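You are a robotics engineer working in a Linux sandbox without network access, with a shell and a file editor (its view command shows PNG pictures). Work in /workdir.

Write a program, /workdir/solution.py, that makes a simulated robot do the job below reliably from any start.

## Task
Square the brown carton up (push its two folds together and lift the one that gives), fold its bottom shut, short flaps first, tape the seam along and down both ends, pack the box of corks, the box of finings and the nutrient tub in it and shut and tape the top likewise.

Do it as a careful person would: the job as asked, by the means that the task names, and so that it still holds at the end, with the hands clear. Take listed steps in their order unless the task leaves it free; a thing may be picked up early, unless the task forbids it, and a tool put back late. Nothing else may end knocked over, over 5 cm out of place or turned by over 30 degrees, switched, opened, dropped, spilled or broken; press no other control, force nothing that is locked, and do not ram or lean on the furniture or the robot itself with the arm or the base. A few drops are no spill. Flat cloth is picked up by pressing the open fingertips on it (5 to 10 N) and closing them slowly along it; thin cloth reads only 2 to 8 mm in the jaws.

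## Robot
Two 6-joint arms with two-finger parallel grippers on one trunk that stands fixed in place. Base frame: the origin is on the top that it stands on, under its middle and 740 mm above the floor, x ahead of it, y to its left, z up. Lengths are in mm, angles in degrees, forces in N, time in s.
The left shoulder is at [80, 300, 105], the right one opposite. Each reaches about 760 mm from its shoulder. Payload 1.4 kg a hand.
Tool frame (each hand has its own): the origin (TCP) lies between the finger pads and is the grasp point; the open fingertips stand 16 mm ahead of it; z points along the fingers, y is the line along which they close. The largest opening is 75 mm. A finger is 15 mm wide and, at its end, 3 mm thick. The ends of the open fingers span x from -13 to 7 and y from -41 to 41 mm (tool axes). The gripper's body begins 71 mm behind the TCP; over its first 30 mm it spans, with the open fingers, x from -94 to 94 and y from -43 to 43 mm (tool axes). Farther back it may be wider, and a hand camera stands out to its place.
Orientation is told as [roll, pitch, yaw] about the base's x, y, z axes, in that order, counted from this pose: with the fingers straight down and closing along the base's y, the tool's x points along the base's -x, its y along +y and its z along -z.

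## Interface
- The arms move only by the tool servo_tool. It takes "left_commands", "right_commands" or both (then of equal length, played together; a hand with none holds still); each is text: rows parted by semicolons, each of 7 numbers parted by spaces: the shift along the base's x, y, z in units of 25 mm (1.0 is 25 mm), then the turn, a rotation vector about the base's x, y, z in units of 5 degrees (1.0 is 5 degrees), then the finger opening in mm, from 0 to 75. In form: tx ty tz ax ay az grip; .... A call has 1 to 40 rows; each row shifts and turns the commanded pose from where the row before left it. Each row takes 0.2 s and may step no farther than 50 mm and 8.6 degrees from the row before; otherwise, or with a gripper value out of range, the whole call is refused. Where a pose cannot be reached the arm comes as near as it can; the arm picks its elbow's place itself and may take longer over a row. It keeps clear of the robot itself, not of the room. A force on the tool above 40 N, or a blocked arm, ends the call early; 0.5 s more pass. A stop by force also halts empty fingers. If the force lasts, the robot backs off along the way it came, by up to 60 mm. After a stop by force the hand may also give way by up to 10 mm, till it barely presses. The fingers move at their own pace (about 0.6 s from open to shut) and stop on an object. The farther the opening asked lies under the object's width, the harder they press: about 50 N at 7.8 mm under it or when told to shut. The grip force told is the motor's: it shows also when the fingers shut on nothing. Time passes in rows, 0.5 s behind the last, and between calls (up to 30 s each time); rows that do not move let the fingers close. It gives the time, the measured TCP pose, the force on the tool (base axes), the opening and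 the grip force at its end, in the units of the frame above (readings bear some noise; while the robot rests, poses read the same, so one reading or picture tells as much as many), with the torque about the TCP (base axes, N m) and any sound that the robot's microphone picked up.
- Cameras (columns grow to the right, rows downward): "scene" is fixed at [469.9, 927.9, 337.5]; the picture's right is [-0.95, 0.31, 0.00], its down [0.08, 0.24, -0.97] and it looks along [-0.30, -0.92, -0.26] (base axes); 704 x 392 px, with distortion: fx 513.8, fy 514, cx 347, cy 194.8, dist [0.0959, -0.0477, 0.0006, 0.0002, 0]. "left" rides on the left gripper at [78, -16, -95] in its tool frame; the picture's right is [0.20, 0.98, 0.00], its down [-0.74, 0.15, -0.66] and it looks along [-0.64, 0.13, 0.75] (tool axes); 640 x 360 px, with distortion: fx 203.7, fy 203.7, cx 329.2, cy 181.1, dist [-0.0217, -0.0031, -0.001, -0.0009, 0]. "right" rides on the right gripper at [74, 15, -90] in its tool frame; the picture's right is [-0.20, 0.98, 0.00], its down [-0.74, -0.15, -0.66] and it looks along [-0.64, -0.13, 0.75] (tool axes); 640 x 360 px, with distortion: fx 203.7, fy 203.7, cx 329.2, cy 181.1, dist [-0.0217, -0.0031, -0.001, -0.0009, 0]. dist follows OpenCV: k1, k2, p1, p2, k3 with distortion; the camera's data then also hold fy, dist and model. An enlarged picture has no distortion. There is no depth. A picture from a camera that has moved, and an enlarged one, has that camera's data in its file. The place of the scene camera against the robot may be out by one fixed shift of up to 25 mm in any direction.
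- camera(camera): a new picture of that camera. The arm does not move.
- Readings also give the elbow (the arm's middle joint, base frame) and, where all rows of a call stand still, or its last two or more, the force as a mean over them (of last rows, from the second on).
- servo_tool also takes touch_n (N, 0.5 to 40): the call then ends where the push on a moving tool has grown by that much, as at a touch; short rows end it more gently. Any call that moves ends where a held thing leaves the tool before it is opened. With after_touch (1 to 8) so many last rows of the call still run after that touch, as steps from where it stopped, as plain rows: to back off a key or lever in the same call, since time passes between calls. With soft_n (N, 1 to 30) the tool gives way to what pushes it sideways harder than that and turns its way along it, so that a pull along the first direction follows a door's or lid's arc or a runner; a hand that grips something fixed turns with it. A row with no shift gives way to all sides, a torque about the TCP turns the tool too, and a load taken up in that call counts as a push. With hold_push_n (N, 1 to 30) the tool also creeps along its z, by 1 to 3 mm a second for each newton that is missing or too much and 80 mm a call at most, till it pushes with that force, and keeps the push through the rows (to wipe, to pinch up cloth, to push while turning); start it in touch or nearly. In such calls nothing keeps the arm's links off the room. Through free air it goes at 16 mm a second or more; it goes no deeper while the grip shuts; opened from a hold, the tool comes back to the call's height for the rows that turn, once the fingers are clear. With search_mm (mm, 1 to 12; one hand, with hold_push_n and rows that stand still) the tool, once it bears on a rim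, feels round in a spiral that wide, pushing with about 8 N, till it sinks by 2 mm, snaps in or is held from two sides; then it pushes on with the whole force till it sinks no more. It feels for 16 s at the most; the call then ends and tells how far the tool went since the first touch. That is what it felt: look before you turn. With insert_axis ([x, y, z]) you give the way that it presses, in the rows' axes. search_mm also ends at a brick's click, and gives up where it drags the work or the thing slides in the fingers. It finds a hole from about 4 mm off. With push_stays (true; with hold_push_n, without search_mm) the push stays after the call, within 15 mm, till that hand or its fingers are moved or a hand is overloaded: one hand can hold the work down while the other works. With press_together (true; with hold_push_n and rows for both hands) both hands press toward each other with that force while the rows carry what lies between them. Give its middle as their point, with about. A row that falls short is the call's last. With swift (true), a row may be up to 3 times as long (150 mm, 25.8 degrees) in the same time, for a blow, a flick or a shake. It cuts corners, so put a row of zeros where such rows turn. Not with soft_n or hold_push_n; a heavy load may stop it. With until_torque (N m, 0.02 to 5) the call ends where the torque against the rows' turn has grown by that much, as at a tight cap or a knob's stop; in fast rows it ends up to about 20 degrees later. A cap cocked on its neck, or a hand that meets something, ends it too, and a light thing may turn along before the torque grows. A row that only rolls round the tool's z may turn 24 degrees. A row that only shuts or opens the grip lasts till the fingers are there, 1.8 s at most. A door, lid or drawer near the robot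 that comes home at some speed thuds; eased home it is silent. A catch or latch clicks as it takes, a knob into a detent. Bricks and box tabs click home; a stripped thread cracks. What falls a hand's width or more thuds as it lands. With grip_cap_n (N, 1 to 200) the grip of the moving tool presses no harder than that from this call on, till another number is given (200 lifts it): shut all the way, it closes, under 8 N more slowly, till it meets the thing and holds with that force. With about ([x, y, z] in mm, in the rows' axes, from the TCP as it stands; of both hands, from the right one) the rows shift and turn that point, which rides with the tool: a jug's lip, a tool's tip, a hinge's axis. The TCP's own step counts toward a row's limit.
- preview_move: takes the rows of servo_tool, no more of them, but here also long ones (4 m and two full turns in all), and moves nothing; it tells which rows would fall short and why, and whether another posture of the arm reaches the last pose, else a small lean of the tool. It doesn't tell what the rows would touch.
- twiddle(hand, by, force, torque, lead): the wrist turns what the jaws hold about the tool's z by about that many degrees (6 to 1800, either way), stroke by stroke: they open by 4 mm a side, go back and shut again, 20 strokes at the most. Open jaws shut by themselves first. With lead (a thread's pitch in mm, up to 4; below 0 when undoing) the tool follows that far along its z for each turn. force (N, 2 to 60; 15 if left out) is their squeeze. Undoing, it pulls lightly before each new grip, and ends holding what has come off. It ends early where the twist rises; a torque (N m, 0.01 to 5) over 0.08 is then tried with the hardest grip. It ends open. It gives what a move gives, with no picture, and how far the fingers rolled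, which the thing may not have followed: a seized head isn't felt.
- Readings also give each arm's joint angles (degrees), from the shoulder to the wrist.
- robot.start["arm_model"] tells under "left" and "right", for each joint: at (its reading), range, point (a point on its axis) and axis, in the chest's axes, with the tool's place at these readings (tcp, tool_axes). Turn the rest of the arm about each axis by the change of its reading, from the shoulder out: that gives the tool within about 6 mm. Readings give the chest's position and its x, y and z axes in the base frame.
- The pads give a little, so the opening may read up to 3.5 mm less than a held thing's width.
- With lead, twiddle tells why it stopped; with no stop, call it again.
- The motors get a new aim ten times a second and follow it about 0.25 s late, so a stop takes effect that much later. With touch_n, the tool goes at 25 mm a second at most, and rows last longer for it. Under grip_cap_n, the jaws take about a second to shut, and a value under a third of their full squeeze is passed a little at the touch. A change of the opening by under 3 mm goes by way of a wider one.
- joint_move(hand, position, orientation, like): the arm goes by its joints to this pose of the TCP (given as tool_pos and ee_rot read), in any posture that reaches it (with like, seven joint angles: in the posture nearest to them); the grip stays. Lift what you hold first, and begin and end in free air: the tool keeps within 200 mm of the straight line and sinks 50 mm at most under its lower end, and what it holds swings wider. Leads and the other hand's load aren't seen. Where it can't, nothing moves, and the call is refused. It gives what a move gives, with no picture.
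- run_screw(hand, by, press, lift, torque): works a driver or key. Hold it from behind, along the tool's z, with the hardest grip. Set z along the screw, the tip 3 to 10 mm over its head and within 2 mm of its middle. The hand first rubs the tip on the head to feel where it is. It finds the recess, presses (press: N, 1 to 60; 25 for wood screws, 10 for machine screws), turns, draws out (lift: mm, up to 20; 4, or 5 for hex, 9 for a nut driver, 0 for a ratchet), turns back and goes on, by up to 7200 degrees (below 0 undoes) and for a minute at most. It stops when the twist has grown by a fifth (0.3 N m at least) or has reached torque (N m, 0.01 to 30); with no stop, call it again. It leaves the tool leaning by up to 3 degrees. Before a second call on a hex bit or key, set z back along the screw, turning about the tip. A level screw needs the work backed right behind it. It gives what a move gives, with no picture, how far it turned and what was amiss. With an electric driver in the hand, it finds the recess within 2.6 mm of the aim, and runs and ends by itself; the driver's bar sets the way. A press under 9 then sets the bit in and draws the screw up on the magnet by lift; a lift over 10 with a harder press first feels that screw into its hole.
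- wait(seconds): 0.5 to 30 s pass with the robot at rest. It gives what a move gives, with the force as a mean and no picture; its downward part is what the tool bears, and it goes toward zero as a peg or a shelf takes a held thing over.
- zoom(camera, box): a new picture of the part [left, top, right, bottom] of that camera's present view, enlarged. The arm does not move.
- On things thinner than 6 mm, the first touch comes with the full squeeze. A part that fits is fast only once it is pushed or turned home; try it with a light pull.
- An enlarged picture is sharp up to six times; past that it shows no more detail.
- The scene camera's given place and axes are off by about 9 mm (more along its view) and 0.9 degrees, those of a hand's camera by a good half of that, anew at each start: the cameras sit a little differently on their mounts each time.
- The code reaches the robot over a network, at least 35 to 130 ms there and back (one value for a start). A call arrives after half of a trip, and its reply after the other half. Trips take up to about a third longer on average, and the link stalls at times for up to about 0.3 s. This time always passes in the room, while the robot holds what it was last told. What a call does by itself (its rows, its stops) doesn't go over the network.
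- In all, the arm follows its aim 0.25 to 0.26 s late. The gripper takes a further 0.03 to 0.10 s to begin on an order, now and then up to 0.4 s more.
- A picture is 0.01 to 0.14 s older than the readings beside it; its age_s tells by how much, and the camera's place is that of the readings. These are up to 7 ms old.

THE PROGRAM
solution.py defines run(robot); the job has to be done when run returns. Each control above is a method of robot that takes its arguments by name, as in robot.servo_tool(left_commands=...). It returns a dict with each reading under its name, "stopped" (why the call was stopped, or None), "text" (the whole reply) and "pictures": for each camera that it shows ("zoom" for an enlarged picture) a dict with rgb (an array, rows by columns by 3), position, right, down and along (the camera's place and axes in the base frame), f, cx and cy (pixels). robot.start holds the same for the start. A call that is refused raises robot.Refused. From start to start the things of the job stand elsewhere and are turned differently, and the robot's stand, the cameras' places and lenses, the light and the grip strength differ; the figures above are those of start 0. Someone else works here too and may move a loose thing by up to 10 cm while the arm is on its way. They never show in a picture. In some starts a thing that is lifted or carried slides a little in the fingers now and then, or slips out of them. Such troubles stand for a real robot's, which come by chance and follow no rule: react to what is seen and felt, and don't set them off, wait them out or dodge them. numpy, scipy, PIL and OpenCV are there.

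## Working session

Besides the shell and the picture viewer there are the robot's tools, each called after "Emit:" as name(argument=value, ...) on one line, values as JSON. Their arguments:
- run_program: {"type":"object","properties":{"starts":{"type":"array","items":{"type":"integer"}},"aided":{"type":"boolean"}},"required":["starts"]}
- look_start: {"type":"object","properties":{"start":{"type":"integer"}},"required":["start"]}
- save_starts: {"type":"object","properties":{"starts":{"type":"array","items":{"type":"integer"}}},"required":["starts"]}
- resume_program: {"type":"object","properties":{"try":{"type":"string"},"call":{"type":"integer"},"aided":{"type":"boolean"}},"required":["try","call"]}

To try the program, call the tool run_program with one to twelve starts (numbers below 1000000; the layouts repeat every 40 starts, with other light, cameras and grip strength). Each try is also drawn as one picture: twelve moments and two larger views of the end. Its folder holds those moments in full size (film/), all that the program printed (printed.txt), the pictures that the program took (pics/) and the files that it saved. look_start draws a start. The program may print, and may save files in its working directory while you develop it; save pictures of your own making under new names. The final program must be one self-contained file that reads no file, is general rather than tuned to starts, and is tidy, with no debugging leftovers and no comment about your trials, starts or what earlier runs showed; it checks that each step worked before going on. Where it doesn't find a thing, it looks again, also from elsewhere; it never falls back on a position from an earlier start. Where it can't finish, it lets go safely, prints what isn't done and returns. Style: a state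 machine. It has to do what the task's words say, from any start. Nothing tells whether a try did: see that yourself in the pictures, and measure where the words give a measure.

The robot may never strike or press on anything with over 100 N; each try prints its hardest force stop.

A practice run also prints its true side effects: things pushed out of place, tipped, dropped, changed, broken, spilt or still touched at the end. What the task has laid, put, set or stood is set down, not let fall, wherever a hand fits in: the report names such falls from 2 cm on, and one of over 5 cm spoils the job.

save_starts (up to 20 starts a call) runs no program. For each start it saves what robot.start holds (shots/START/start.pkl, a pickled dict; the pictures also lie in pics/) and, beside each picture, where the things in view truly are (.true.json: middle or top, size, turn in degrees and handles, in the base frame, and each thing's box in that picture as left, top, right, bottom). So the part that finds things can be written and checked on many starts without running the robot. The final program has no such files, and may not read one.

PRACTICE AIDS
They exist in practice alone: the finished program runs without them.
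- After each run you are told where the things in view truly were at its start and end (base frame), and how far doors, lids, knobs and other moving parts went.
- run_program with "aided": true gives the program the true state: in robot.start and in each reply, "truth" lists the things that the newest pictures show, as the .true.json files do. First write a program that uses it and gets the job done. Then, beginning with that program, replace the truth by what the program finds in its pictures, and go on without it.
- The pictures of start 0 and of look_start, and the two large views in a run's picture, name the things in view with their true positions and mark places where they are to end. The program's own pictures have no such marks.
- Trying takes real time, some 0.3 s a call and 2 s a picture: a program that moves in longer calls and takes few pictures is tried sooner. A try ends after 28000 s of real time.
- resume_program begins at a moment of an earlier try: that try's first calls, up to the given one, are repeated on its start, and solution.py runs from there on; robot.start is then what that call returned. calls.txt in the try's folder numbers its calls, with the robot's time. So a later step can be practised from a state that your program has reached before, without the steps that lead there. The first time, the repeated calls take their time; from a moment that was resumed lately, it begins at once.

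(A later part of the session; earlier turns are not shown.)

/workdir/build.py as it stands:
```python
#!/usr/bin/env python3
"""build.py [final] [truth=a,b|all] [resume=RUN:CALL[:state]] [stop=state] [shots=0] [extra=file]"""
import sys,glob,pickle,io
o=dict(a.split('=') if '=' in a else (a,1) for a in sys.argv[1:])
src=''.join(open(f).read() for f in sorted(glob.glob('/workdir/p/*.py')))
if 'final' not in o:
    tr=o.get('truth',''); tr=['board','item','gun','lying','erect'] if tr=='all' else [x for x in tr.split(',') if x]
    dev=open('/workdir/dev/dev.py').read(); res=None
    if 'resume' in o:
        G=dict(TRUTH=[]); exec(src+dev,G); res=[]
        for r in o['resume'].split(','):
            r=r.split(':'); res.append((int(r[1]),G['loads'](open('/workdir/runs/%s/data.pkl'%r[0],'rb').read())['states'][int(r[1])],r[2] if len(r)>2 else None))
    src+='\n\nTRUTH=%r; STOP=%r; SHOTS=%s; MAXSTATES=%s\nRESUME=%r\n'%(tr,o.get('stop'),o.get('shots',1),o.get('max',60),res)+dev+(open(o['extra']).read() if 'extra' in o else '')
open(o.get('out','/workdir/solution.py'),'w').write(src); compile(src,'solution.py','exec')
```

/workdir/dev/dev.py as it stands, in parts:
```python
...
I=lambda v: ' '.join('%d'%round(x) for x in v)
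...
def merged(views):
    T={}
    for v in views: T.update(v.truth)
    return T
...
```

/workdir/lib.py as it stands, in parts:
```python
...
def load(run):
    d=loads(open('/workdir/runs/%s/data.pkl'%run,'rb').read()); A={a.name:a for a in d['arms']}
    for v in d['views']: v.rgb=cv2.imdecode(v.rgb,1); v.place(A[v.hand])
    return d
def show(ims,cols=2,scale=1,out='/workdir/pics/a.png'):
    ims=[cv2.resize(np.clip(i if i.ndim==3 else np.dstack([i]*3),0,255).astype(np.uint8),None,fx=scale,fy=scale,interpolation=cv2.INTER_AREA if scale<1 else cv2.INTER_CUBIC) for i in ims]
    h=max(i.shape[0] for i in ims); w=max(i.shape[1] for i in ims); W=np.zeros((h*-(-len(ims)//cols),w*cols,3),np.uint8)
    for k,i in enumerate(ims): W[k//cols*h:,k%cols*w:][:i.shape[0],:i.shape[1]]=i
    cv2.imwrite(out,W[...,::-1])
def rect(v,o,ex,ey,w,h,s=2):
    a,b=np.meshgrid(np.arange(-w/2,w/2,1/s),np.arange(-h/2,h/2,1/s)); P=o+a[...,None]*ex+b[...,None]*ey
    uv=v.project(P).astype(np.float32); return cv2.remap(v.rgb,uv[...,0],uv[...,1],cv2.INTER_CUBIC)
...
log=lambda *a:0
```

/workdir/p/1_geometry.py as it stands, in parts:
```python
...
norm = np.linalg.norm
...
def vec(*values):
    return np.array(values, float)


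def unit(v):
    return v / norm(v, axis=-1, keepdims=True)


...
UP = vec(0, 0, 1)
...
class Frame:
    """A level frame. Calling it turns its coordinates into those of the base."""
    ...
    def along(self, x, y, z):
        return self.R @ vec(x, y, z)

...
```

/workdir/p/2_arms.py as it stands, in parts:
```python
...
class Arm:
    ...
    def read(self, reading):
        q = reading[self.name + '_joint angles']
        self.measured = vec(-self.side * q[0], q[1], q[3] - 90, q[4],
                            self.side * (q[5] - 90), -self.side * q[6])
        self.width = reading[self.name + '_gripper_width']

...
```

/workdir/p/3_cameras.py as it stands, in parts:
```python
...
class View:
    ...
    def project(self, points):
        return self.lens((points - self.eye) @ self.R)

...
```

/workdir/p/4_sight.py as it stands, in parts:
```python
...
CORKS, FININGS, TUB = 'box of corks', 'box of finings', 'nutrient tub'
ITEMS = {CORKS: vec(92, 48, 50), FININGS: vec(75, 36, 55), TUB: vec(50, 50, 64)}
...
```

View /workdir/pics/a.png

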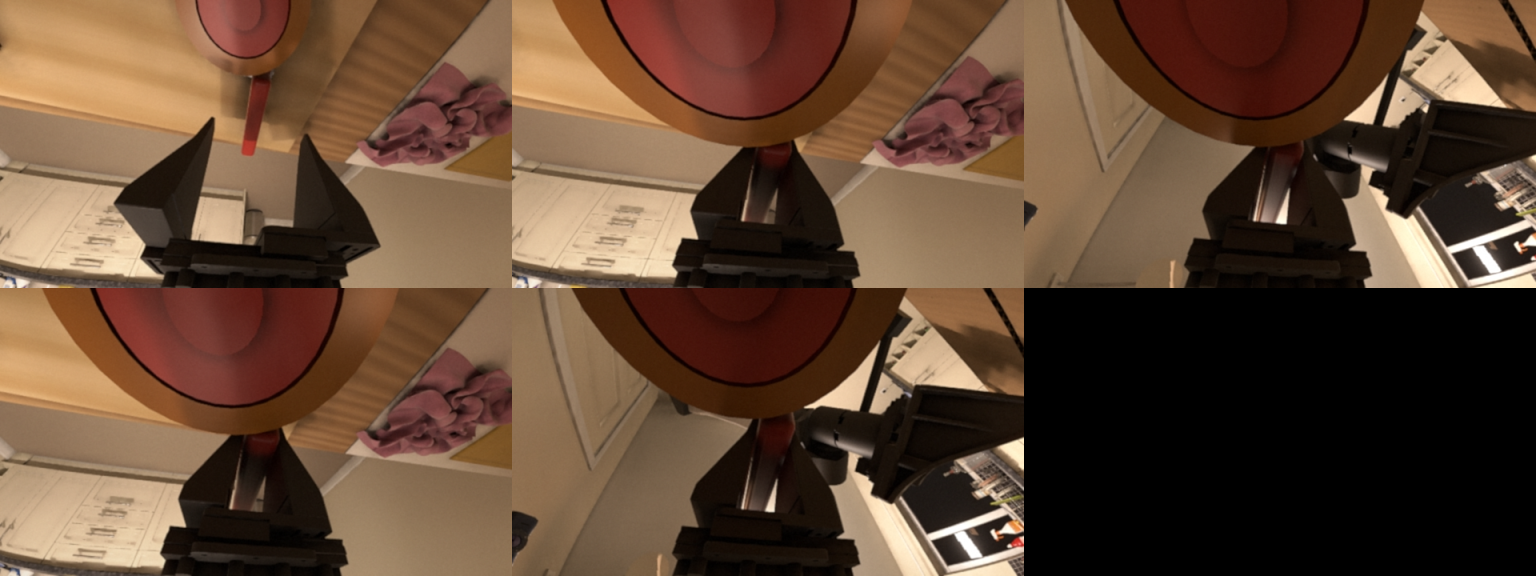

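```bash
cd /workdir && cat >> lib.py <<'E'
def runs(*pat): return sorted(os.path.basename(os.path.dirname(f)) for p in pat for f in glob.glob('/workdir/runs/%s*/data.pkl'%p))
E
python3 - <<'E'
exec(open('lib.py').read())
for r in runs('052','057'):
    d=load(r); V=d['views']; o=[]
    for n in list(ITEMS)+['red tape gun','brown carton']:
        last=None
        for v in V:
            if n in v.truth:
                c=vec(*v.truth[n]['centre'])
                if last is not None and norm(c-last)>6:
                    if norm(c-last)<130: o.append('%s@%d %s %d'%(n[-6:],v.n,v.state,norm(c-last)))
                    break
                last=c
    C=[]
    for h in ('left','right'):
      for n,off in ((CORKS,0),(FININGS,0),(TUB,31),('packing board',None),('back wall',2),('red tape gun',None)):
        px=[]
        for v in V:
            if v.state=='survey' and v.hand==h and n in v.truth:
                t=v.truth[n]; c=vec(*t['centre'])
                P=c+off*UP if off is not None else c+(0,-390,6) if n[0]=='p' else Frame(c,t['yaw'])(38,6,24)
                u,w=v.project(P).astype(int)
                if 3<u<636 and 3<w<356 and v.clear[w,u]: px.append(np.median(v.rgb[w-3:w+4,u-3:u+4].reshape(-1,3),0))
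        if px: L=np.log(np.array(px)+4); m=np.median(np.c_[L[:,0]-L[:,1],L[:,1]-L[:,2]],0)*100; C.append('%4d%4d'%tuple(m))
        else: C.append(' '*8)
      C.append('|')
    print(r[9:].ljust(4),' '.join(C),o)
E
```

```text
1      -4  38   35  63   48 -60   -4  37   34  44   94  20 |   -2  37   34  37   41 -48   23  35   34  44  108  32 | ['carton@151 check_lying 118']
3      -6  48   45  67   36 -37   24  39   30  46   94  22 |   -1  42   46  59   48 -51   27  36   35  46  123  30 | ['pe gun@125 check_lying 84', 'carton@142 check_lying 50']
34    -15  35   50  50   37 -60   46  67   23  37   99  21 |   -4  31   37  38   34 -49   51  60   29  37  102  29 | ['carton@151 check_lying 85']
7      -7  38   54  66   48 -54    2  46   37  45   88  15 |   -9  36   42  69   27 -31   -3  34   32  41   99  27 | []
125    -5  42   36  67   42 -55   20  32   30  41   90  24 |   -2  41   33  48   37 -44   22  32   32  41  103  34 | ['pe gun@270 take_gun 97']
172    -6  41   55  61   44 -55   23  40   33  44   98  26 |   -4  40   40  38   33 -34   24  36   35  43  105  32 | []
214     4  42   61  57   56 -56   32  39   43  48  127  33 |   -3  41   47  36   34 -36   23  37   36  46  103  36 | [' corks@112 make_room 99', 'carton@153 check_lying 73']
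256    -2  45   42  71   47 -50   37  61   37  49   95  21 |   -5  41   39  35   40 -42   24  36   37  48  110  40 | ['pe gun@270 take_gun 99']
307     0  45   54  78   37 -22   29  42   35  47  104  27 |   -5  43   42  72   39 -44   22  35   32  45  114  35 | ['inings@122 make_room 47', 'pe gun@136 shift_gun 98', 'carton@165 check_lying 47']
356     0  49   54  88   35 -34   21  40   28  44   80  24 |    0  49   43  65   48 -44   24  40   32  47  119  40 | [' corks@112 shift_gun 109', 'pe gun@116 shift_gun 98', 'carton@145 check_lying 57']
42    -12  39   35  70   41 -56   43  70   28  41   86  22 |   -8  42   35  61   29 -31   40  62   30  43  101  34 | []
84     -2  36   52  62   45 -53   51  71   30  40   93  20 |   -2  40   39  58   36 -35   40  62   31  42  100  32 | [' corks@112 make_room 112', 'inings@122 make_room 108', 'pe gun@269 take_gun 97', 'carton@153 check_lying 107']
```

```bash
cd /workdir && ./build.py truth=all stop=make_room shots=0
```

```text
(no output)
```

Emit:
run_program(starts=[400,448,579,626,715,799], aided=true)

```text
start 400: the program ran to its end; ended at 114 s after 99 calls; force stops 0; side effects: none; picture: runs/058_start400/film.png
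truly, at the start (base frame, mm): brown carton middle [325.0, 113.0, 14.0], turned 107.0 degrees; box of corks middle [290.0, -106.0, 37.0], turned -18.0 degrees; brown carton inside top [367.0, 126.0, 91.0], turned 107.0 degrees; box of finings middle [509.0, -98.0, 18.0], turned 102.0 degrees; nutrient tub middle [186.0, -96.0, 44.0], turned 87.0 degrees; brown carton back bottom flap middle [367.0, 282.0, 23.0], turned to 0.0 degrees (shut 90.0, open 0.0); brown carton back wall middle [282.0, 257.0, 23.0], turned to 178.0 degrees (shut 90.0, open 0.0); packing board middle [306.0, 205.0, 6.0], turned 88.0 degrees; brown carton front bottom flap middle [410.0, 139.0, 14.0], turned to 0.0 degrees (shut 90.0, open 0.0); brown carton left bottom flap middle [416.0, 104.0, 20.0], turned to 0.0 degrees (shut 90.0, open 0.0); brown carton back top flap middle [197.0, 232.0, 23.0], turned to 0.0 degrees (shut 90.0, open 0.0); brown carton left wall middle [335.0, 80.0, 20.0], turned to 2.0 degrees (shut 90.0, open 0.0); red tape gun middle [314.0, 518.0, 41.0], turned -177.0 degrees; brown carton left top flap middle [253.0, 55.0, 20.0], turned to 0.0 degrees (shut 90.0, open 0.0)
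truly, at the end (base frame, mm): brown carton middle [325.0, 113.0, 14.0], turned 107.0 degrees; box of corks middle [290.0, -106.0, 37.0], turned -18.0 degrees; brown carton inside top [367.0, 126.0, 91.0], turned 107.0 degrees; box of finings middle [509.0, -98.0, 18.0], turned 102.0 degrees; nutrient tub middle [186.0, -96.0, 44.0], turned 87.0 degrees; red tape gun middle [314.0, 518.0, 41.0], turned -177.0 degrees; brown carton right bottom flap middle [353.0, 315.0, 16.0], turned to -0.0 degrees (shut 90.0, open 0.0); brown carton back bottom flap middle [367.0, 282.0, 23.0], turned to 0.0 degrees (shut 90.0, open 0.0); brown carton back wall middle [282.0, 257.0, 23.0], turned to 178.0 degrees (shut 90.0, open 0.0); brown carton right top flap middle [190.0, 266.0, 16.0], turned to -0.0 degrees (shut 90.0, open 0.0); brown carton back top flap middle [197.0, 232.0, 23.0], turned to 0.0 degrees (shut 90.0, open 0.0); packing board middle [306.0, 205.0, 6.0], turned 88.0 degrees; brown carton left top flap middle [253.0, 55.0, 20.0], turned to 0.0 degrees (shut 90.0, open 0.0); brown carton left wall middle [335.0, 80.0, 20.0], turned to 2.0 degrees (shut 90.0, open 0.0); brown carton front top flap middle [239.0, 88.0, 14.0], turned to 0.0 degrees (shut 90.0, open 0.0); brown carton left bottom flap middle [416.0, 104.0, 20.0], turned to 0.0 degrees (shut 90.0, open 0.0)
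truly, parts that move: brown carton back bottom flap turns from 90 (shut) to 0 (open) degrees: 0 at the start, 0 to 0 on the way, 0 at the end; brown carton back wall turns from 90 (shut) to 0 (open) degrees: 178 at the start, 178 to 178 on the way, 178 at the end; brown carton front bottom flap turns from 90 (shut) to 0 (open) degrees: 0 at the start, 0 to 0 on the way, 0 at the end; brown carton left bottom flap turns from 90 (shut) to 0 (open) degrees: 0 at the start, 0 to 0 on the way, 0 at the end; brown carton back top flap turns from 90 (shut) to 0 (open) degrees: 0 at the start, 0 to 0 on the way, 0 at the end; brown carton left wall turns from 90 (shut) to 0 (open) degrees: 2 at the start, 2 to 2 on the way, 2 at the end; brown carton left top flap turns from 90 (shut) to 0 (open) degrees: 0 at the start, 0 to 0 on the way, 0 at the end; brown carton front top flap turns from 90 (shut) to 0 (open) degrees: 0 at the start, 0 to 0 on the way, 0 at the end

start 448: the program ran to its end; ended at 117 s after 99 calls; force stops 0; side effects: none; picture: runs/058_start448/film.png
truly, at the start (base frame, mm): brown carton middle [331.0, 157.0, 14.0], turned 87.0 degrees; box of corks middle [221.0, -16.0, 37.0], turned 28.0 degrees; brown carton inside top [375.0, 154.0, 91.0], turned 87.0 degrees; box of finings middle [82.0, -17.0, 18.0], turned -84.0 degrees; nutrient tub middle [219.0, -147.0, 44.0], turned 99.0 degrees; brown carton back bottom flap middle [429.0, 301.0, 23.0], turned to 0.0 degrees (shut 90.0, open 0.0); brown carton back wall middle [340.0, 306.0, 23.0], turned to 178.0 degrees (shut 90.0, open 0.0); brown carton right bottom flap middle [427.0, 336.0, 16.0], turned to -0.0 degrees (shut 90.0, open 0.0); brown carton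 right wall middle [342.0, 342.0, 16.0], turned to 2.0 degrees (shut 90.0, open 0.0); packing board middle [315.0, 233.0, 6.0], turned 87.0 degrees; brown carton back top flap middle [251.0, 312.0, 23.0], turned to 0.0 degrees (shut 90.0, open 0.0); brown carton front bottom flap middle [420.0, 151.0, 14.0], turned to 0.0 degrees (shut 90.0, open 0.0); brown carton right top flap middle [257.0, 347.0, 16.0], turned to -0.0 degrees (shut 90.0, open 0.0); brown carton left bottom flap middle [414.0, 117.0, 20.0], turned to 0.0 degrees (shut 90.0, open 0.0); brown carton left wall middle [329.0, 122.0, 20.0], turned to 2.0 degrees (shut 90.0, open 0.0); brown carton front top flap middle [242.0, 162.0, 14.0], turned to 0.0 degrees (shut 90.0, open 0.0)
truly, at the end (base frame, mm): box of corks middle [221.0, -16.0, 37.0], turned 28.0 degrees; box of finings middle [82.0, -17.0, 18.0], turned -84.0 degrees; nutrient tub middle [219.0, -147.0, 44.0], turned 99.0 degrees; red tape gun middle [331.0, 545.0, 41.0], turned -178.0 degrees; brown carton right top flap middle [257.0, 347.0, 16.0], turned to -0.0 degrees (shut 90.0, open 0.0); brown carton right wall middle [342.0, 342.0, 16.0], turned to 2.0 degrees (shut 90.0, open 0.0); brown carton back top flap middle [251.0, 312.0, 23.0], turned to 0.0 degrees (shut 90.0, open 0.0); brown carton back wall middle [340.0, 306.0, 23.0], turned to 178.0 degrees (shut 90.0, open 0.0); brown carton right bottom flap middle [427.0, 336.0, 16.0], turned to -0.0 degrees (shut 90.0, open 0.0); brown carton back bottom flap middle [429.0, 301.0, 23.0], turned to 0.0 degrees (shut 90.0, open 0.0); packing board middle [315.0, 233.0, 6.0], turned 87.0 degrees; brown carton front top flap middle [242.0, 162.0, 14.0], turned to 0.0 degrees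 (shut 90.0, open 0.0); brown carton left top flap middle [244.0, 127.0, 20.0], turned to 0.0 degrees (shut 90.0, open 0.0); brown carton left wall middle [329.0, 122.0, 20.0], turned to 2.0 degrees (shut 90.0, open 0.0); brown carton left bottom flap middle [414.0, 117.0, 20.0], turned to 0.0 degrees (shut 90.0, open 0.0)
truly, parts that move: brown carton back bottom flap turns from 90 (shut) to 0 (open) degrees: 0 at the start, 0 to 0 on the way, 0 at the end; brown carton back wall turns from 90 (shut) to 0 (open) degrees: 178 at the start, 178 to 178 on the way, 178 at the end; brown carton right bottom flap turns from 90 (shut) to 0 (open) degrees: -0 at the start, -0 to -0 on the way, -0 at the end; brown carton right wall turns from 90 (shut) to 0 (open) degrees: 2 at the start, 2 to 2 on the way, 2 at the end; brown carton back top flap turns from 90 (shut) to 0 (open) degrees: 0 at the start, 0 to 0 on the way, 0 at the end; brown carton front bottom flap turns from 90 (shut) to 0 (open) degrees: 0 at the start, 0 to 0 on the way, 0 at the end; brown carton right top flap turns from 90 (shut) to 0 (open) degrees: -0 at the start, -0 to -0 on the way, -0 at the end; brown carton left bottom flap turns from 90 (shut) to 0 (open) degrees: 0 at the start, 0 to 0 on the way, 0 at the end

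start 579: the program ran to its end; ended at 120 s after 99 calls; force stops 0; side effects: none; picture: runs/058_start579/film.png
truly, at the start (base frame, mm): brown carton middle [353.0, 193.0, 14.0], turned 91.0 degrees; box of corks middle [380.0, -130.0, 37.0], turned 83.0 degrees; brown carton inside top [397.0, 194.0, 91.0], turned 91.0 degrees; box of finings middle [147.0, -72.0, 35.0], turned -132.0 degrees; nutrient tub middle [352.0, 27.0, 44.0], turned 7.0 degrees; brown carton back bottom flap middle [438.0, 345.0, 23.0], turned to 0.0 degrees (shut 90.0, open 0.0); brown carton back wall middle [349.0, 342.0, 23.0], turned to 178.0 degrees (shut 90.0, open 0.0); packing board middle [331.0, 267.0, 6.0], turned 91.0 degrees; brown carton front bottom flap middle [441.0, 195.0, 14.0], turned to 0.0 degrees (shut 90.0, open 0.0); brown carton left bottom flap middle [438.0, 160.0, 20.0], turned to 0.0 degrees (shut 90.0, open 0.0); brown carton left wall middle [354.0, 157.0, 20.0], turned to 2.0 degrees (shut 90.0, open 0.0); brown carton back top flap middle [260.0, 340.0, 23.0], turned to 0.0 degrees (shut 90.0, open 0.0); brown carton left top flap middle [269.0, 155.0, 20.0], turned to 0.0 degrees (shut 90.0, open 0.0); red tape gun middle [319.0, 580.0, 41.0], turned -174.0 degrees
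truly, at the end (base frame, mm): box of corks middle [380.0, -130.0, 37.0], turned 83.0 degrees; brown carton inside top [397.0, 194.0, 91.0], turned 91.0 degrees; box of finings middle [147.0, -72.0, 35.0], turned -132.0 degrees; nutrient tub middle [352.0, 27.0, 44.0], turned 7.0 degrees; red tape gun middle [319.0, 580.0, 41.0], turned -174.0 degrees; brown carton back top flap middle [260.0, 340.0, 23.0], turned to 0.0 degrees (shut 90.0, open 0.0); brown carton back wall middle [349.0, 342.0, 23.0], turned to 178.0 degrees (shut 90.0, open 0.0); brown carton back bottom flap middle [438.0, 345.0, 23.0], turned to 0.0 degrees (shut 90.0, open 0.0); packing board middle [331.0, 267.0, 6.0], turned 91.0 degrees; brown carton front top flap middle [264.0, 190.0, 14.0], turned to 0.0 degrees (shut 90.0, open 0.0); brown carton left top flap middle [269.0, 155.0, 20.0], turned to 0.0 degrees (shut 90.0, open 0.0); brown carton front bottom flap middle [441.0, 195.0, 14.0], turned to 0.0 degrees (shut 90.0, open 0.0); brown carton left wall middle [354.0, 157.0, 20.0], turned to 2.0 degrees (shut 90.0, open 0.0); brown carton left bottom flap middle [438.0, 160.0, 20.0], turned to 0.0 degrees (shut 90.0, open 0.0)
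truly, parts that move: brown carton back bottom flap turns from 90 (shut) to 0 (open) degrees: 0 at the start, 0 to 0 on the way, 0 at the end; brown carton back wall turns from 90 (shut) to 0 (open) degrees: 178 at the start, 178 to 178 on the way, 178 at the end; brown carton front bottom flap turns from 90 (shut) to 0 (open) degrees: 0 at the start, 0 to 0 on the way, 0 at the end; brown carton left bottom flap turns from 90 (shut) to 0 (open) degrees: 0 at the start, 0 to 0 on the way, 0 at the end; brown carton left wall turns from 90 (shut) to 0 (open) degrees: 2 at the start, 2 to 2 on the way, 2 at the end; brown carton back top flap turns from 90 (shut) to 0 (open) degrees: 0 at the start, 0 to 0 on the way, 0 at the end; brown carton left top flap turns from 90 (shut) to 0 (open) degrees: 0 at the start, 0 to 0 on the way, 0 at the end; brown carton front top flap turns from 90 (shut) to 0 (open) degrees: 0 at the start, 0 to 0 on the way, 0 at the end

start 626: the program ran to its end; ended at 116 s after 99 calls; force stops 0; side effects: none; picture: runs/058_start626/film.png
truly, at the start (base frame, mm): brown carton middle [348.0, 120.0, 14.0], turned 88.0 degrees; box of corks middle [175.0, -180.0, 37.0], turned -135.0 degrees; brown carton inside top [393.0, 118.0, 91.0], turned 88.0 degrees; nutrient tub middle [320.0, -69.0, 44.0], turned 122.0 degrees; brown carton back wall middle [354.0, 270.0, 23.0], turned to 178.0 degrees (shut 90.0, open 0.0); brown carton back bottom flap middle [443.0, 266.0, 23.0], turned to 0.0 degrees (shut 90.0, open 0.0); brown carton right bottom flap middle [440.0, 301.0, 16.0], turned to -0.0 degrees (shut 90.0, open 0.0); brown carton right wall middle [355.0, 305.0, 16.0], turned to 2.0 degrees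 (shut 90.0, open 0.0); brown carton right top flap middle [271.0, 308.0, 16.0], turned to -0.0 degrees (shut 90.0, open 0.0); packing board middle [331.0, 196.0, 6.0], turned 88.0 degrees; brown carton back top flap middle [265.0, 273.0, 23.0], turned to 0.0 degrees (shut 90.0, open 0.0); brown carton front bottom flap middle [437.0, 116.0, 14.0], turned to 0.0 degrees (shut 90.0, open 0.0); brown carton left bottom flap middle [431.0, 81.0, 20.0], turned to 0.0 degrees (shut 90.0, open 0.0); brown carton left wall middle [347.0, 85.0, 20.0], turned to 2.0 degrees (shut 90.0, open 0.0); red tape gun middle [340.0, 508.0, 41.0], turned -177.0 degrees; brown carton left top flap middle [262.0, 88.0, 20.0], turned to 0.0 degrees (shut 90.0, open 0.0)
truly, at the end (base frame, mm): brown carton middle [348.0, 120.0, 14.0], turned 88.0 degrees; box of corks middle [175.0, -180.0, 37.0], turned -135.0 degrees; brown carton inside top [393.0, 118.0, 91.0], turned 88.0 degrees; box of finings middle [93.0, -55.0, 18.0], turned -99.0 degrees; nutrient tub middle [320.0, -69.0, 44.0], turned 122.0 degrees; red tape gun middle [340.0, 508.0, 41.0], turned -177.0 degrees; brown carton right top flap middle [271.0, 308.0, 16.0], turned to -0.0 degrees (shut 90.0, open 0.0); brown carton right wall middle [355.0, 305.0, 16.0], turned to 2.0 degrees (shut 90.0, open 0.0); brown carton back top flap middle [265.0, 273.0, 23.0], turned to 0.0 degrees (shut 90.0, open 0.0); brown carton back wall middle [354.0, 270.0, 23.0], turned to 178.0 degrees (shut 90.0, open 0.0); brown carton right bottom flap middle [440.0, 301.0, 16.0], turned to -0.0 degrees (shut 90.0, open 0.0); brown carton back bottom flap middle [443.0, 266.0, 23.0], turned to 0.0 degrees (shut 90.0, open 0.0); packing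 board middle [331.0, 196.0, 6.0], turned 88.0 degrees; brown carton left wall middle [347.0, 85.0, 20.0], turned to 2.0 degrees (shut 90.0, open 0.0); brown carton left top flap middle [262.0, 88.0, 20.0], turned to 0.0 degrees (shut 90.0, open 0.0); brown carton left bottom flap middle [431.0, 81.0, 20.0], turned to 0.0 degrees (shut 90.0, open 0.0)
truly, parts that move: brown carton back wall turns from 90 (shut) to 0 (open) degrees: 178 at the start, 178 to 178 on the way, 178 at the end; brown carton back bottom flap turns from 90 (shut) to 0 (open) degrees: 0 at the start, 0 to 0 on the way, 0 at the end; brown carton right bottom flap turns from 90 (shut) to 0 (open) degrees: -0 at the start, -0 to -0 on the way, -0 at the end; brown carton right wall turns from 90 (shut) to 0 (open) degrees: 2 at the start, 2 to 2 on the way, 2 at the end; brown carton right top flap turns from 90 (shut) to 0 (open) degrees: -0 at the start, -0 to -0 on the way, -0 at the end; brown carton back top flap turns from 90 (shut) to 0 (open) degrees: 0 at the start, 0 to 0 on the way, 0 at the end; brown carton front bottom flap turns from 90 (shut) to 0 (open) degrees: 0 at the start, 0 to 0 on the way, 0 at the end; brown carton left bottom flap turns from 90 (shut) to 0 (open) degrees: 0 at the start, 0 to 0 on the way, 0 at the end

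start 715: the program ran to its end; ended at 116 s after 99 calls; force stops 0; side effects: none; picture: runs/058_start715/film.png
truly, at the start (base frame, mm): box of corks middle [225.0, -147.0, 37.0], turned 73.0 degrees; brown carton inside top [337.0, 164.0, 91.0], turned 57.0 degrees; box of finings middle [372.0, -139.0, 40.0], turned 95.0 degrees; nutrient tub middle [98.0, 11.0, 24.0], turned -92.0 degrees; brown carton back wall middle [382.0, 314.0, 23.0], turned to 178.0 degrees (shut 90.0, open 0.0); brown carton back bottom flap middle [456.0, 265.0, 23.0], turned to 0.0 degrees (shut 90.0, open 0.0); brown carton right bottom flap middle [472.0, 296.0, 16.0], turned to -0.0 degrees (shut 90.0, open 0.0); packing board middle [338.0, 243.0, 6.0], turned 88.0 degrees; brown carton back top flap middle [308.0, 362.0, 23.0], turned to 0.0 degrees (shut 90.0, open 0.0); brown carton front bottom flap middle [374.0, 140.0, 14.0], turned to 0.0 degrees (shut 90.0, open 0.0); brown carton left wall middle [280.0, 159.0, 20.0], turned to 2.0 degrees (shut 90.0, open 0.0); brown carton left bottom flap middle [352.0, 112.0, 20.0], turned to 0.0 degrees (shut 90.0, open 0.0); brown carton left top flap middle [209.0, 206.0, 20.0], turned to 0.0 degrees (shut 90.0, open 0.0); red tape gun middle [345.0, 556.0, 41.0], turned -177.0 degrees
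truly, at the end (base frame, mm): box of corks middle [225.0, -147.0, 37.0], turned 73.0 degrees; brown carton inside top [337.0, 164.0, 91.0], turned 57.0 degrees; box of finings middle [372.0, -139.0, 40.0], turned 95.0 degrees; nutrient tub middle [98.0, 11.0, 24.0], turned -92.0 degrees; red tape gun middle [345.0, 556.0, 41.0], turned -177.0 degrees; brown carton back top flap middle [308.0, 362.0, 23.0], turned to 0.0 degrees (shut 90.0, open 0.0); brown carton back wall middle [382.0, 314.0, 23.0], turned to 178.0 degrees (shut 90.0, open 0.0); packing board middle [338.0, 243.0, 6.0], turned 88.0 degrees; brown carton front top flap middle [225.0, 237.0, 14.0], turned to 0.0 degrees (shut 90.0, open 0.0); brown carton right bottom flap middle [472.0, 296.0, 16.0], turned to -0.0 degrees (shut 90.0, open 0.0); brown carton back bottom flap middle [456.0, 265.0, 23.0], turned to 0.0 degrees (shut 90.0, open 0.0); brown carton left top flap middle [209.0, 206.0, 20.0], turned to 0.0 degrees (shut 90.0, open 0.0); brown carton left wall middle [280.0, 159.0, 20.0], turned to 2.0 degrees (shut 90.0, open 0.0); brown carton left bottom flap middle [352.0, 112.0, 20.0], turned to 0.0 degrees (shut 90.0, open 0.0); brown carton front bottom flap middle [374.0, 140.0, 14.0], turned to 0.0 degrees (shut 90.0, open 0.0)
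truly, parts that move: brown carton back wall turns from 90 (shut) to 0 (open) degrees: 178 at the start, 178 to 178 on the way, 178 at the end; brown carton back bottom flap turns from 90 (shut) to 0 (open) degrees: 0 at the start, 0 to 0 on the way, 0 at the end; brown carton right bottom flap turns from 90 (shut) to 0 (open) degrees: -0 at the start, -0 to -0 on the way, -0 at the end; brown carton back top flap turns from 90 (shut) to 0 (open) degrees: 0 at the start, 0 to 0 on the way, 0 at the end; brown carton front bottom flap turns from 90 (shut) to 0 (open) degrees: 0 at the start, 0 to 0 on the way, 0 at the end; brown carton left wall turns from 90 (shut) to 0 (open) degrees: 2 at the start, 2 to 2 on the way, 2 at the end; brown carton left bottom flap turns from 90 (shut) to 0 (open) degrees: 0 at the start, 0 to 0 on the way, 0 at the end; brown carton left top flap turns from 90 (shut) to 0 (open) degrees: 0 at the start, 0 to 0 on the way, 0 at the end

start 799: the program ran to its end; ended at 113 s after 99 calls; force stops 0; side effects: none; picture: runs/058_start799/film.png
truly, at the start (base frame, mm): brown carton middle [321.0, 147.0, 14.0], turned 88.0 degrees; box of corks middle [169.0, -11.0, 37.0], turned -35.0 degrees; brown carton inside top [366.0, 145.0, 91.0], turned 88.0 degrees; box of finings middle [300.0, -116.0, 40.0], turned -164.0 degrees; nutrient tub middle [516.0, -104.0, 24.0], turned 88.0 degrees; brown carton back bottom flap middle [416.0, 293.0, 23.0], turned to 0.0 degrees (shut 90.0, open 0.0); brown carton back wall middle [328.0, 296.0, 23.0], turned to 178.0 degrees (shut 90.0, open 0.0); packing board middle [305.0, 222.0, 6.0], turned 88.0 degrees; brown carton front bottom flap middle [410.0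, 143.0, 14.0], turned to 0.0 degrees (shut 90.0, open 0.0); brown carton back top flap middle [239.0, 300.0, 23.0], turned to 0.0 degrees (shut 90.0, open 0.0); brown carton left bottom flap middle [405.0, 108.0, 20.0], turned to 0.0 degrees (shut 90.0, open 0.0); brown carton left wall middle [320.0, 112.0, 20.0], turned to 2.0 degrees (shut 90.0, open 0.0); brown carton front top flap middle [233.0, 150.0, 14.0], turned to 0.0 degrees (shut 90.0, open 0.0); brown carton left top flap middle [235.0, 115.0, 20.0], turned to 0.0 degrees (shut 90.0, open 0.0); red tape gun middle [314.0, 535.0, 41.0], turned -177.0 degrees
truly, at the end (base frame, mm): brown carton middle [321.0, 147.0, 14.0], turned 88.0 degrees; box of corks middle [169.0, -11.0, 37.0], turned -35.0 degrees; brown carton inside top [366.0, 145.0, 91.0], turned 88.0 degrees; box of finings middle [300.0, -116.0, 40.0], turned -164.0 degrees; nutrient tub middle [516.0, -104.0, 24.0], turned 88.0 degrees; red tape gun middle [314.0, 535.0, 41.0], turned -177.0 degrees; brown carton back top flap middle [239.0, 300.0, 23.0], turned to 0.0 degrees (shut 90.0, open 0.0); brown carton back wall middle [328.0, 296.0, 23.0], turned to 178.0 degrees (shut 90.0, open 0.0); brown carton back bottom flap middle [416.0, 293.0, 23.0], turned to 0.0 degrees (shut 90.0, open 0.0); packing board middle [305.0, 222.0, 6.0], turned 88.0 degrees; brown carton front top flap middle [233.0, 150.0, 14.0], turned to 0.0 degrees (shut 90.0, open 0.0); brown carton left wall middle [320.0, 112.0, 20.0], turned to 2.0 degrees (shut 90.0, open 0.0); brown carton front bottom flap middle [410.0, 143.0, 14.0], turned to 0.0 degrees (shut 90.0, open 0.0); brown carton left top flap middle [235.0, 115.0, 20.0], turned to 0.0 degrees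 (shut 90.0, open 0.0); brown carton left bottom flap middle [405.0, 108.0, 20.0], turned to 0.0 degrees (shut 90.0, open 0.0)
truly, parts that move: brown carton back bottom flap turns from 90 (shut) to 0 (open) degrees: 0 at the start, 0 to 0 on the way, 0 at the end; brown carton back wall turns from 90 (shut) to 0 (open) degrees: 178 at the start, 178 to 178 on the way, 178 at the end; brown carton front bottom flap turns from 90 (shut) to 0 (open) degrees: 0 at the start, 0 to 0 on the way, 0 at the end; brown carton back top flap turns from 90 (shut) to 0 (open) degrees: 0 at the start, 0 to 0 on the way, 0 at the end; brown carton left bottom flap turns from 90 (shut) to 0 (open) degrees: 0 at the start, 0 to 0 on the way, 0 at the end; brown carton left wall turns from 90 (shut) to 0 (open) degrees: 2 at the start, 2 to 2 on the way, 2 at the end; brown carton front top flap turns from 90 (shut) to 0 (open) degrees: 0 at the start, 0 to 0 on the way, 0 at the end; brown carton left top flap turns from 90 (shut) to 0 (open) degrees: 0 at the start, 0 to 0 on the way, 0 at the end
```

```bash
cd /workdir && cat >> lib.py <<'E'
def crop(v,c,size=70,px=100,im=None):
    d=unit(c-v.eye); ex=unit(np.cross(d,UP)); w=copy.copy(v); w.rgb=v.rgb if im is None else im
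    return rect(w,c,ex,np.cross(d,ex),2*size,2*size,px/2/size)[:px,:px]
def seen(v,c,m=12):
    u,w=v.project(c).astype(int); return m<u<640-m and m<w<360-m and v.clear[w,u] and (c-v.eye)@v.R[:,2]>0
E
python3 - <<'E'
exec(open('lib.py').read())
o=[]
for r in runs('058','057_start[248]'):
    V=[v for v in load(r)['views'] if v.state=='survey']; T=merged(V); row=[]
    for n,k in ((FININGS,8),(CORKS,3),(TUB,4)):
        c=vec(*T[n]['centre']); S=sorted([v for v in V if seen(v,c)],key=lambda v:norm(v.eye-c)); row.append((n[-5:],I(c),T[n]['tilt'],len(S)))
        o+=([crop(v,c) for v in S[:k]]+[np.zeros((100,100,3))]*k)[:k]
    print(r[9:],row)
show(o,15)
E
```

```text
214 [('nings', '517 -118 28', 0, 21), ('corks', '239 -222 37', 0, 12), ('t tub', '343 -174 44', 0, 16)]
256 [('nings', '315 -173 40', 0, 16), ('corks', '188 -179 37', 0, 17), ('t tub', '478 -104 44', 0, 22)]
42 [('nings', '342 -148 40', 0, 23), ('corks', '189 -103 37', 0, 19), ('t tub', '310 -45 44', 0, 21)]
84 [('nings', '321 -211 40', 0, 11), ('corks', '195 -210 37', 0, 12), ('t tub', '272 -82 44', 0, 21)]
400 [('nings', '509 -98 18', 90, 23), ('corks', '290 -106 37', 0, 21), ('t tub', '186 -96 44', 0, 21)]
448 [('nings', '82 -17 18', 90, 20), ('corks', '221 -16 37', 0, 23), ('t tub', '219 -147 44', 0, 19)]
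579 [('nings', '147 -72 35', 11, 22), ('corks', '380 -130 37', 0, 22), ('t tub', '352 27 44', 0, 22)]
626 [('nings', '93 -55 18', 90, 21), ('corks', '175 -180 37', 0, 15), ('t tub', '320 -69 44', 0, 23)]
715 [('nings', '372 -139 40', 0, 25), ('corks', '225 -147 37', 0, 19), ('t tub', '98 11 24', 89, 20)]
799 [('nings', '300 -116 40', 0, 20), ('corks', '169 -11 37', 0, 24), ('t tub', '516 -104 24', 90, 21)]
```

View /workdir/pics/a.png

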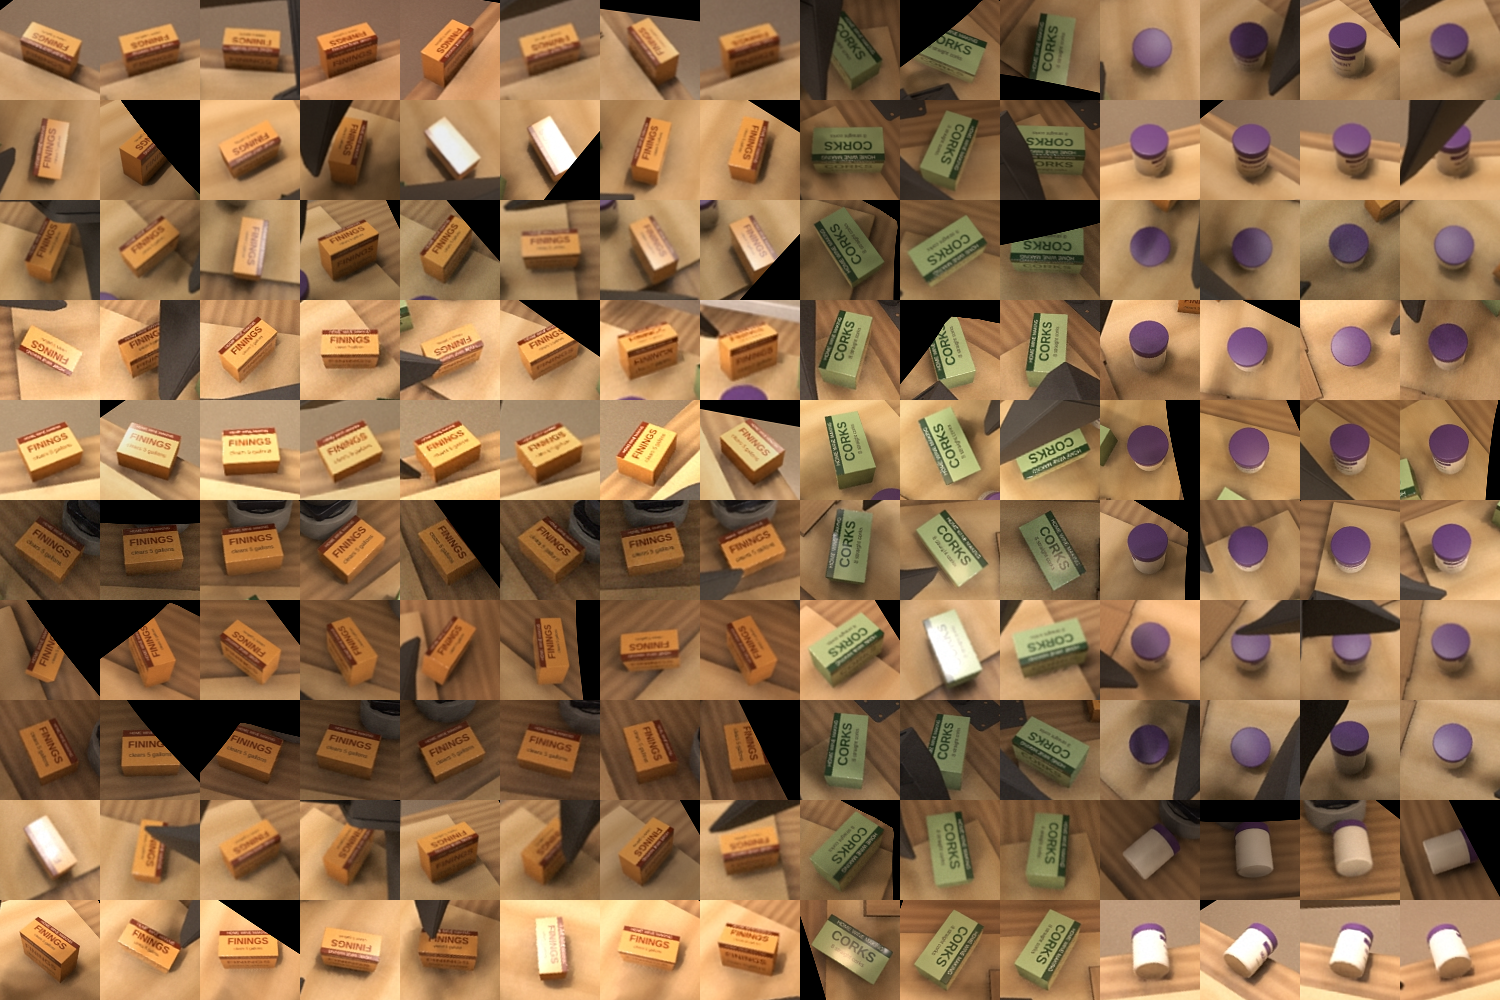

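```bash
cd /workdir && python3 - <<'E'
exec(open('lib.py').read())
o=[]
def grid(im,s,w,h,step=10):
    im=np.clip(im,0,255).astype(np.uint8).copy()
    for a in np.arange(-200,201,step):
        c=(0,255,255) if a%50==0 else (255,255,255)
        for b in np.arange(-200,201,step): cv2.circle(im,(int((a+w/2)*s),int((b+h/2)*s)),1 if a%50==0 and b%50==0 else 0,c,-1)
    return im
d=load('057_start307'); V=[v for v in d['views'] if v.state=='survey']; T=merged(V); t=T['red tape gun']; F=Frame(t['centre'],t['yaw']); print(t)
S=[v for v in V if seen(v,F(0,0,20))]; print(len(S))
for z in (8,16,24,29): o.append(grid(np.mean([rect(v,F(0,0,z),F.along(1,0,0),F.along(0,-1,0),340,150,2.2) for v in S],0),2.2,340,150))
d=load('058_start799'); V=d['views']; t=merged(V)[TUB]; print(t); c=vec(*t['centre']); S=sorted([v for v in V if seen(v,c)],key=lambda v:abs(unit(v.eye-c)[0]))
o.append(np.hstack([grid(crop(v,c,50,330),3.3,100,100) for v in S[:2]]))
show(o,2)
E
```

```text
{'name': 'red tape gun', 'centre': [330.0, 347.0, 41.0], 'size': [307.0, 125.0, 58.0], 'yaw': -176.0, 'tilt': 0, 'foot_top_z': [12.0, 70.0], 'handles': [[422.0, 371.0, 41.0]]}
10
{'name': 'nutrient tub', 'centre': [516.0, -104.0, 24.0], 'size': [50.0, 50.0, 64.0], 'yaw': 88.0, 'tilt': 90, 'foot_top_z': [-5.0, 53.0]}
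```

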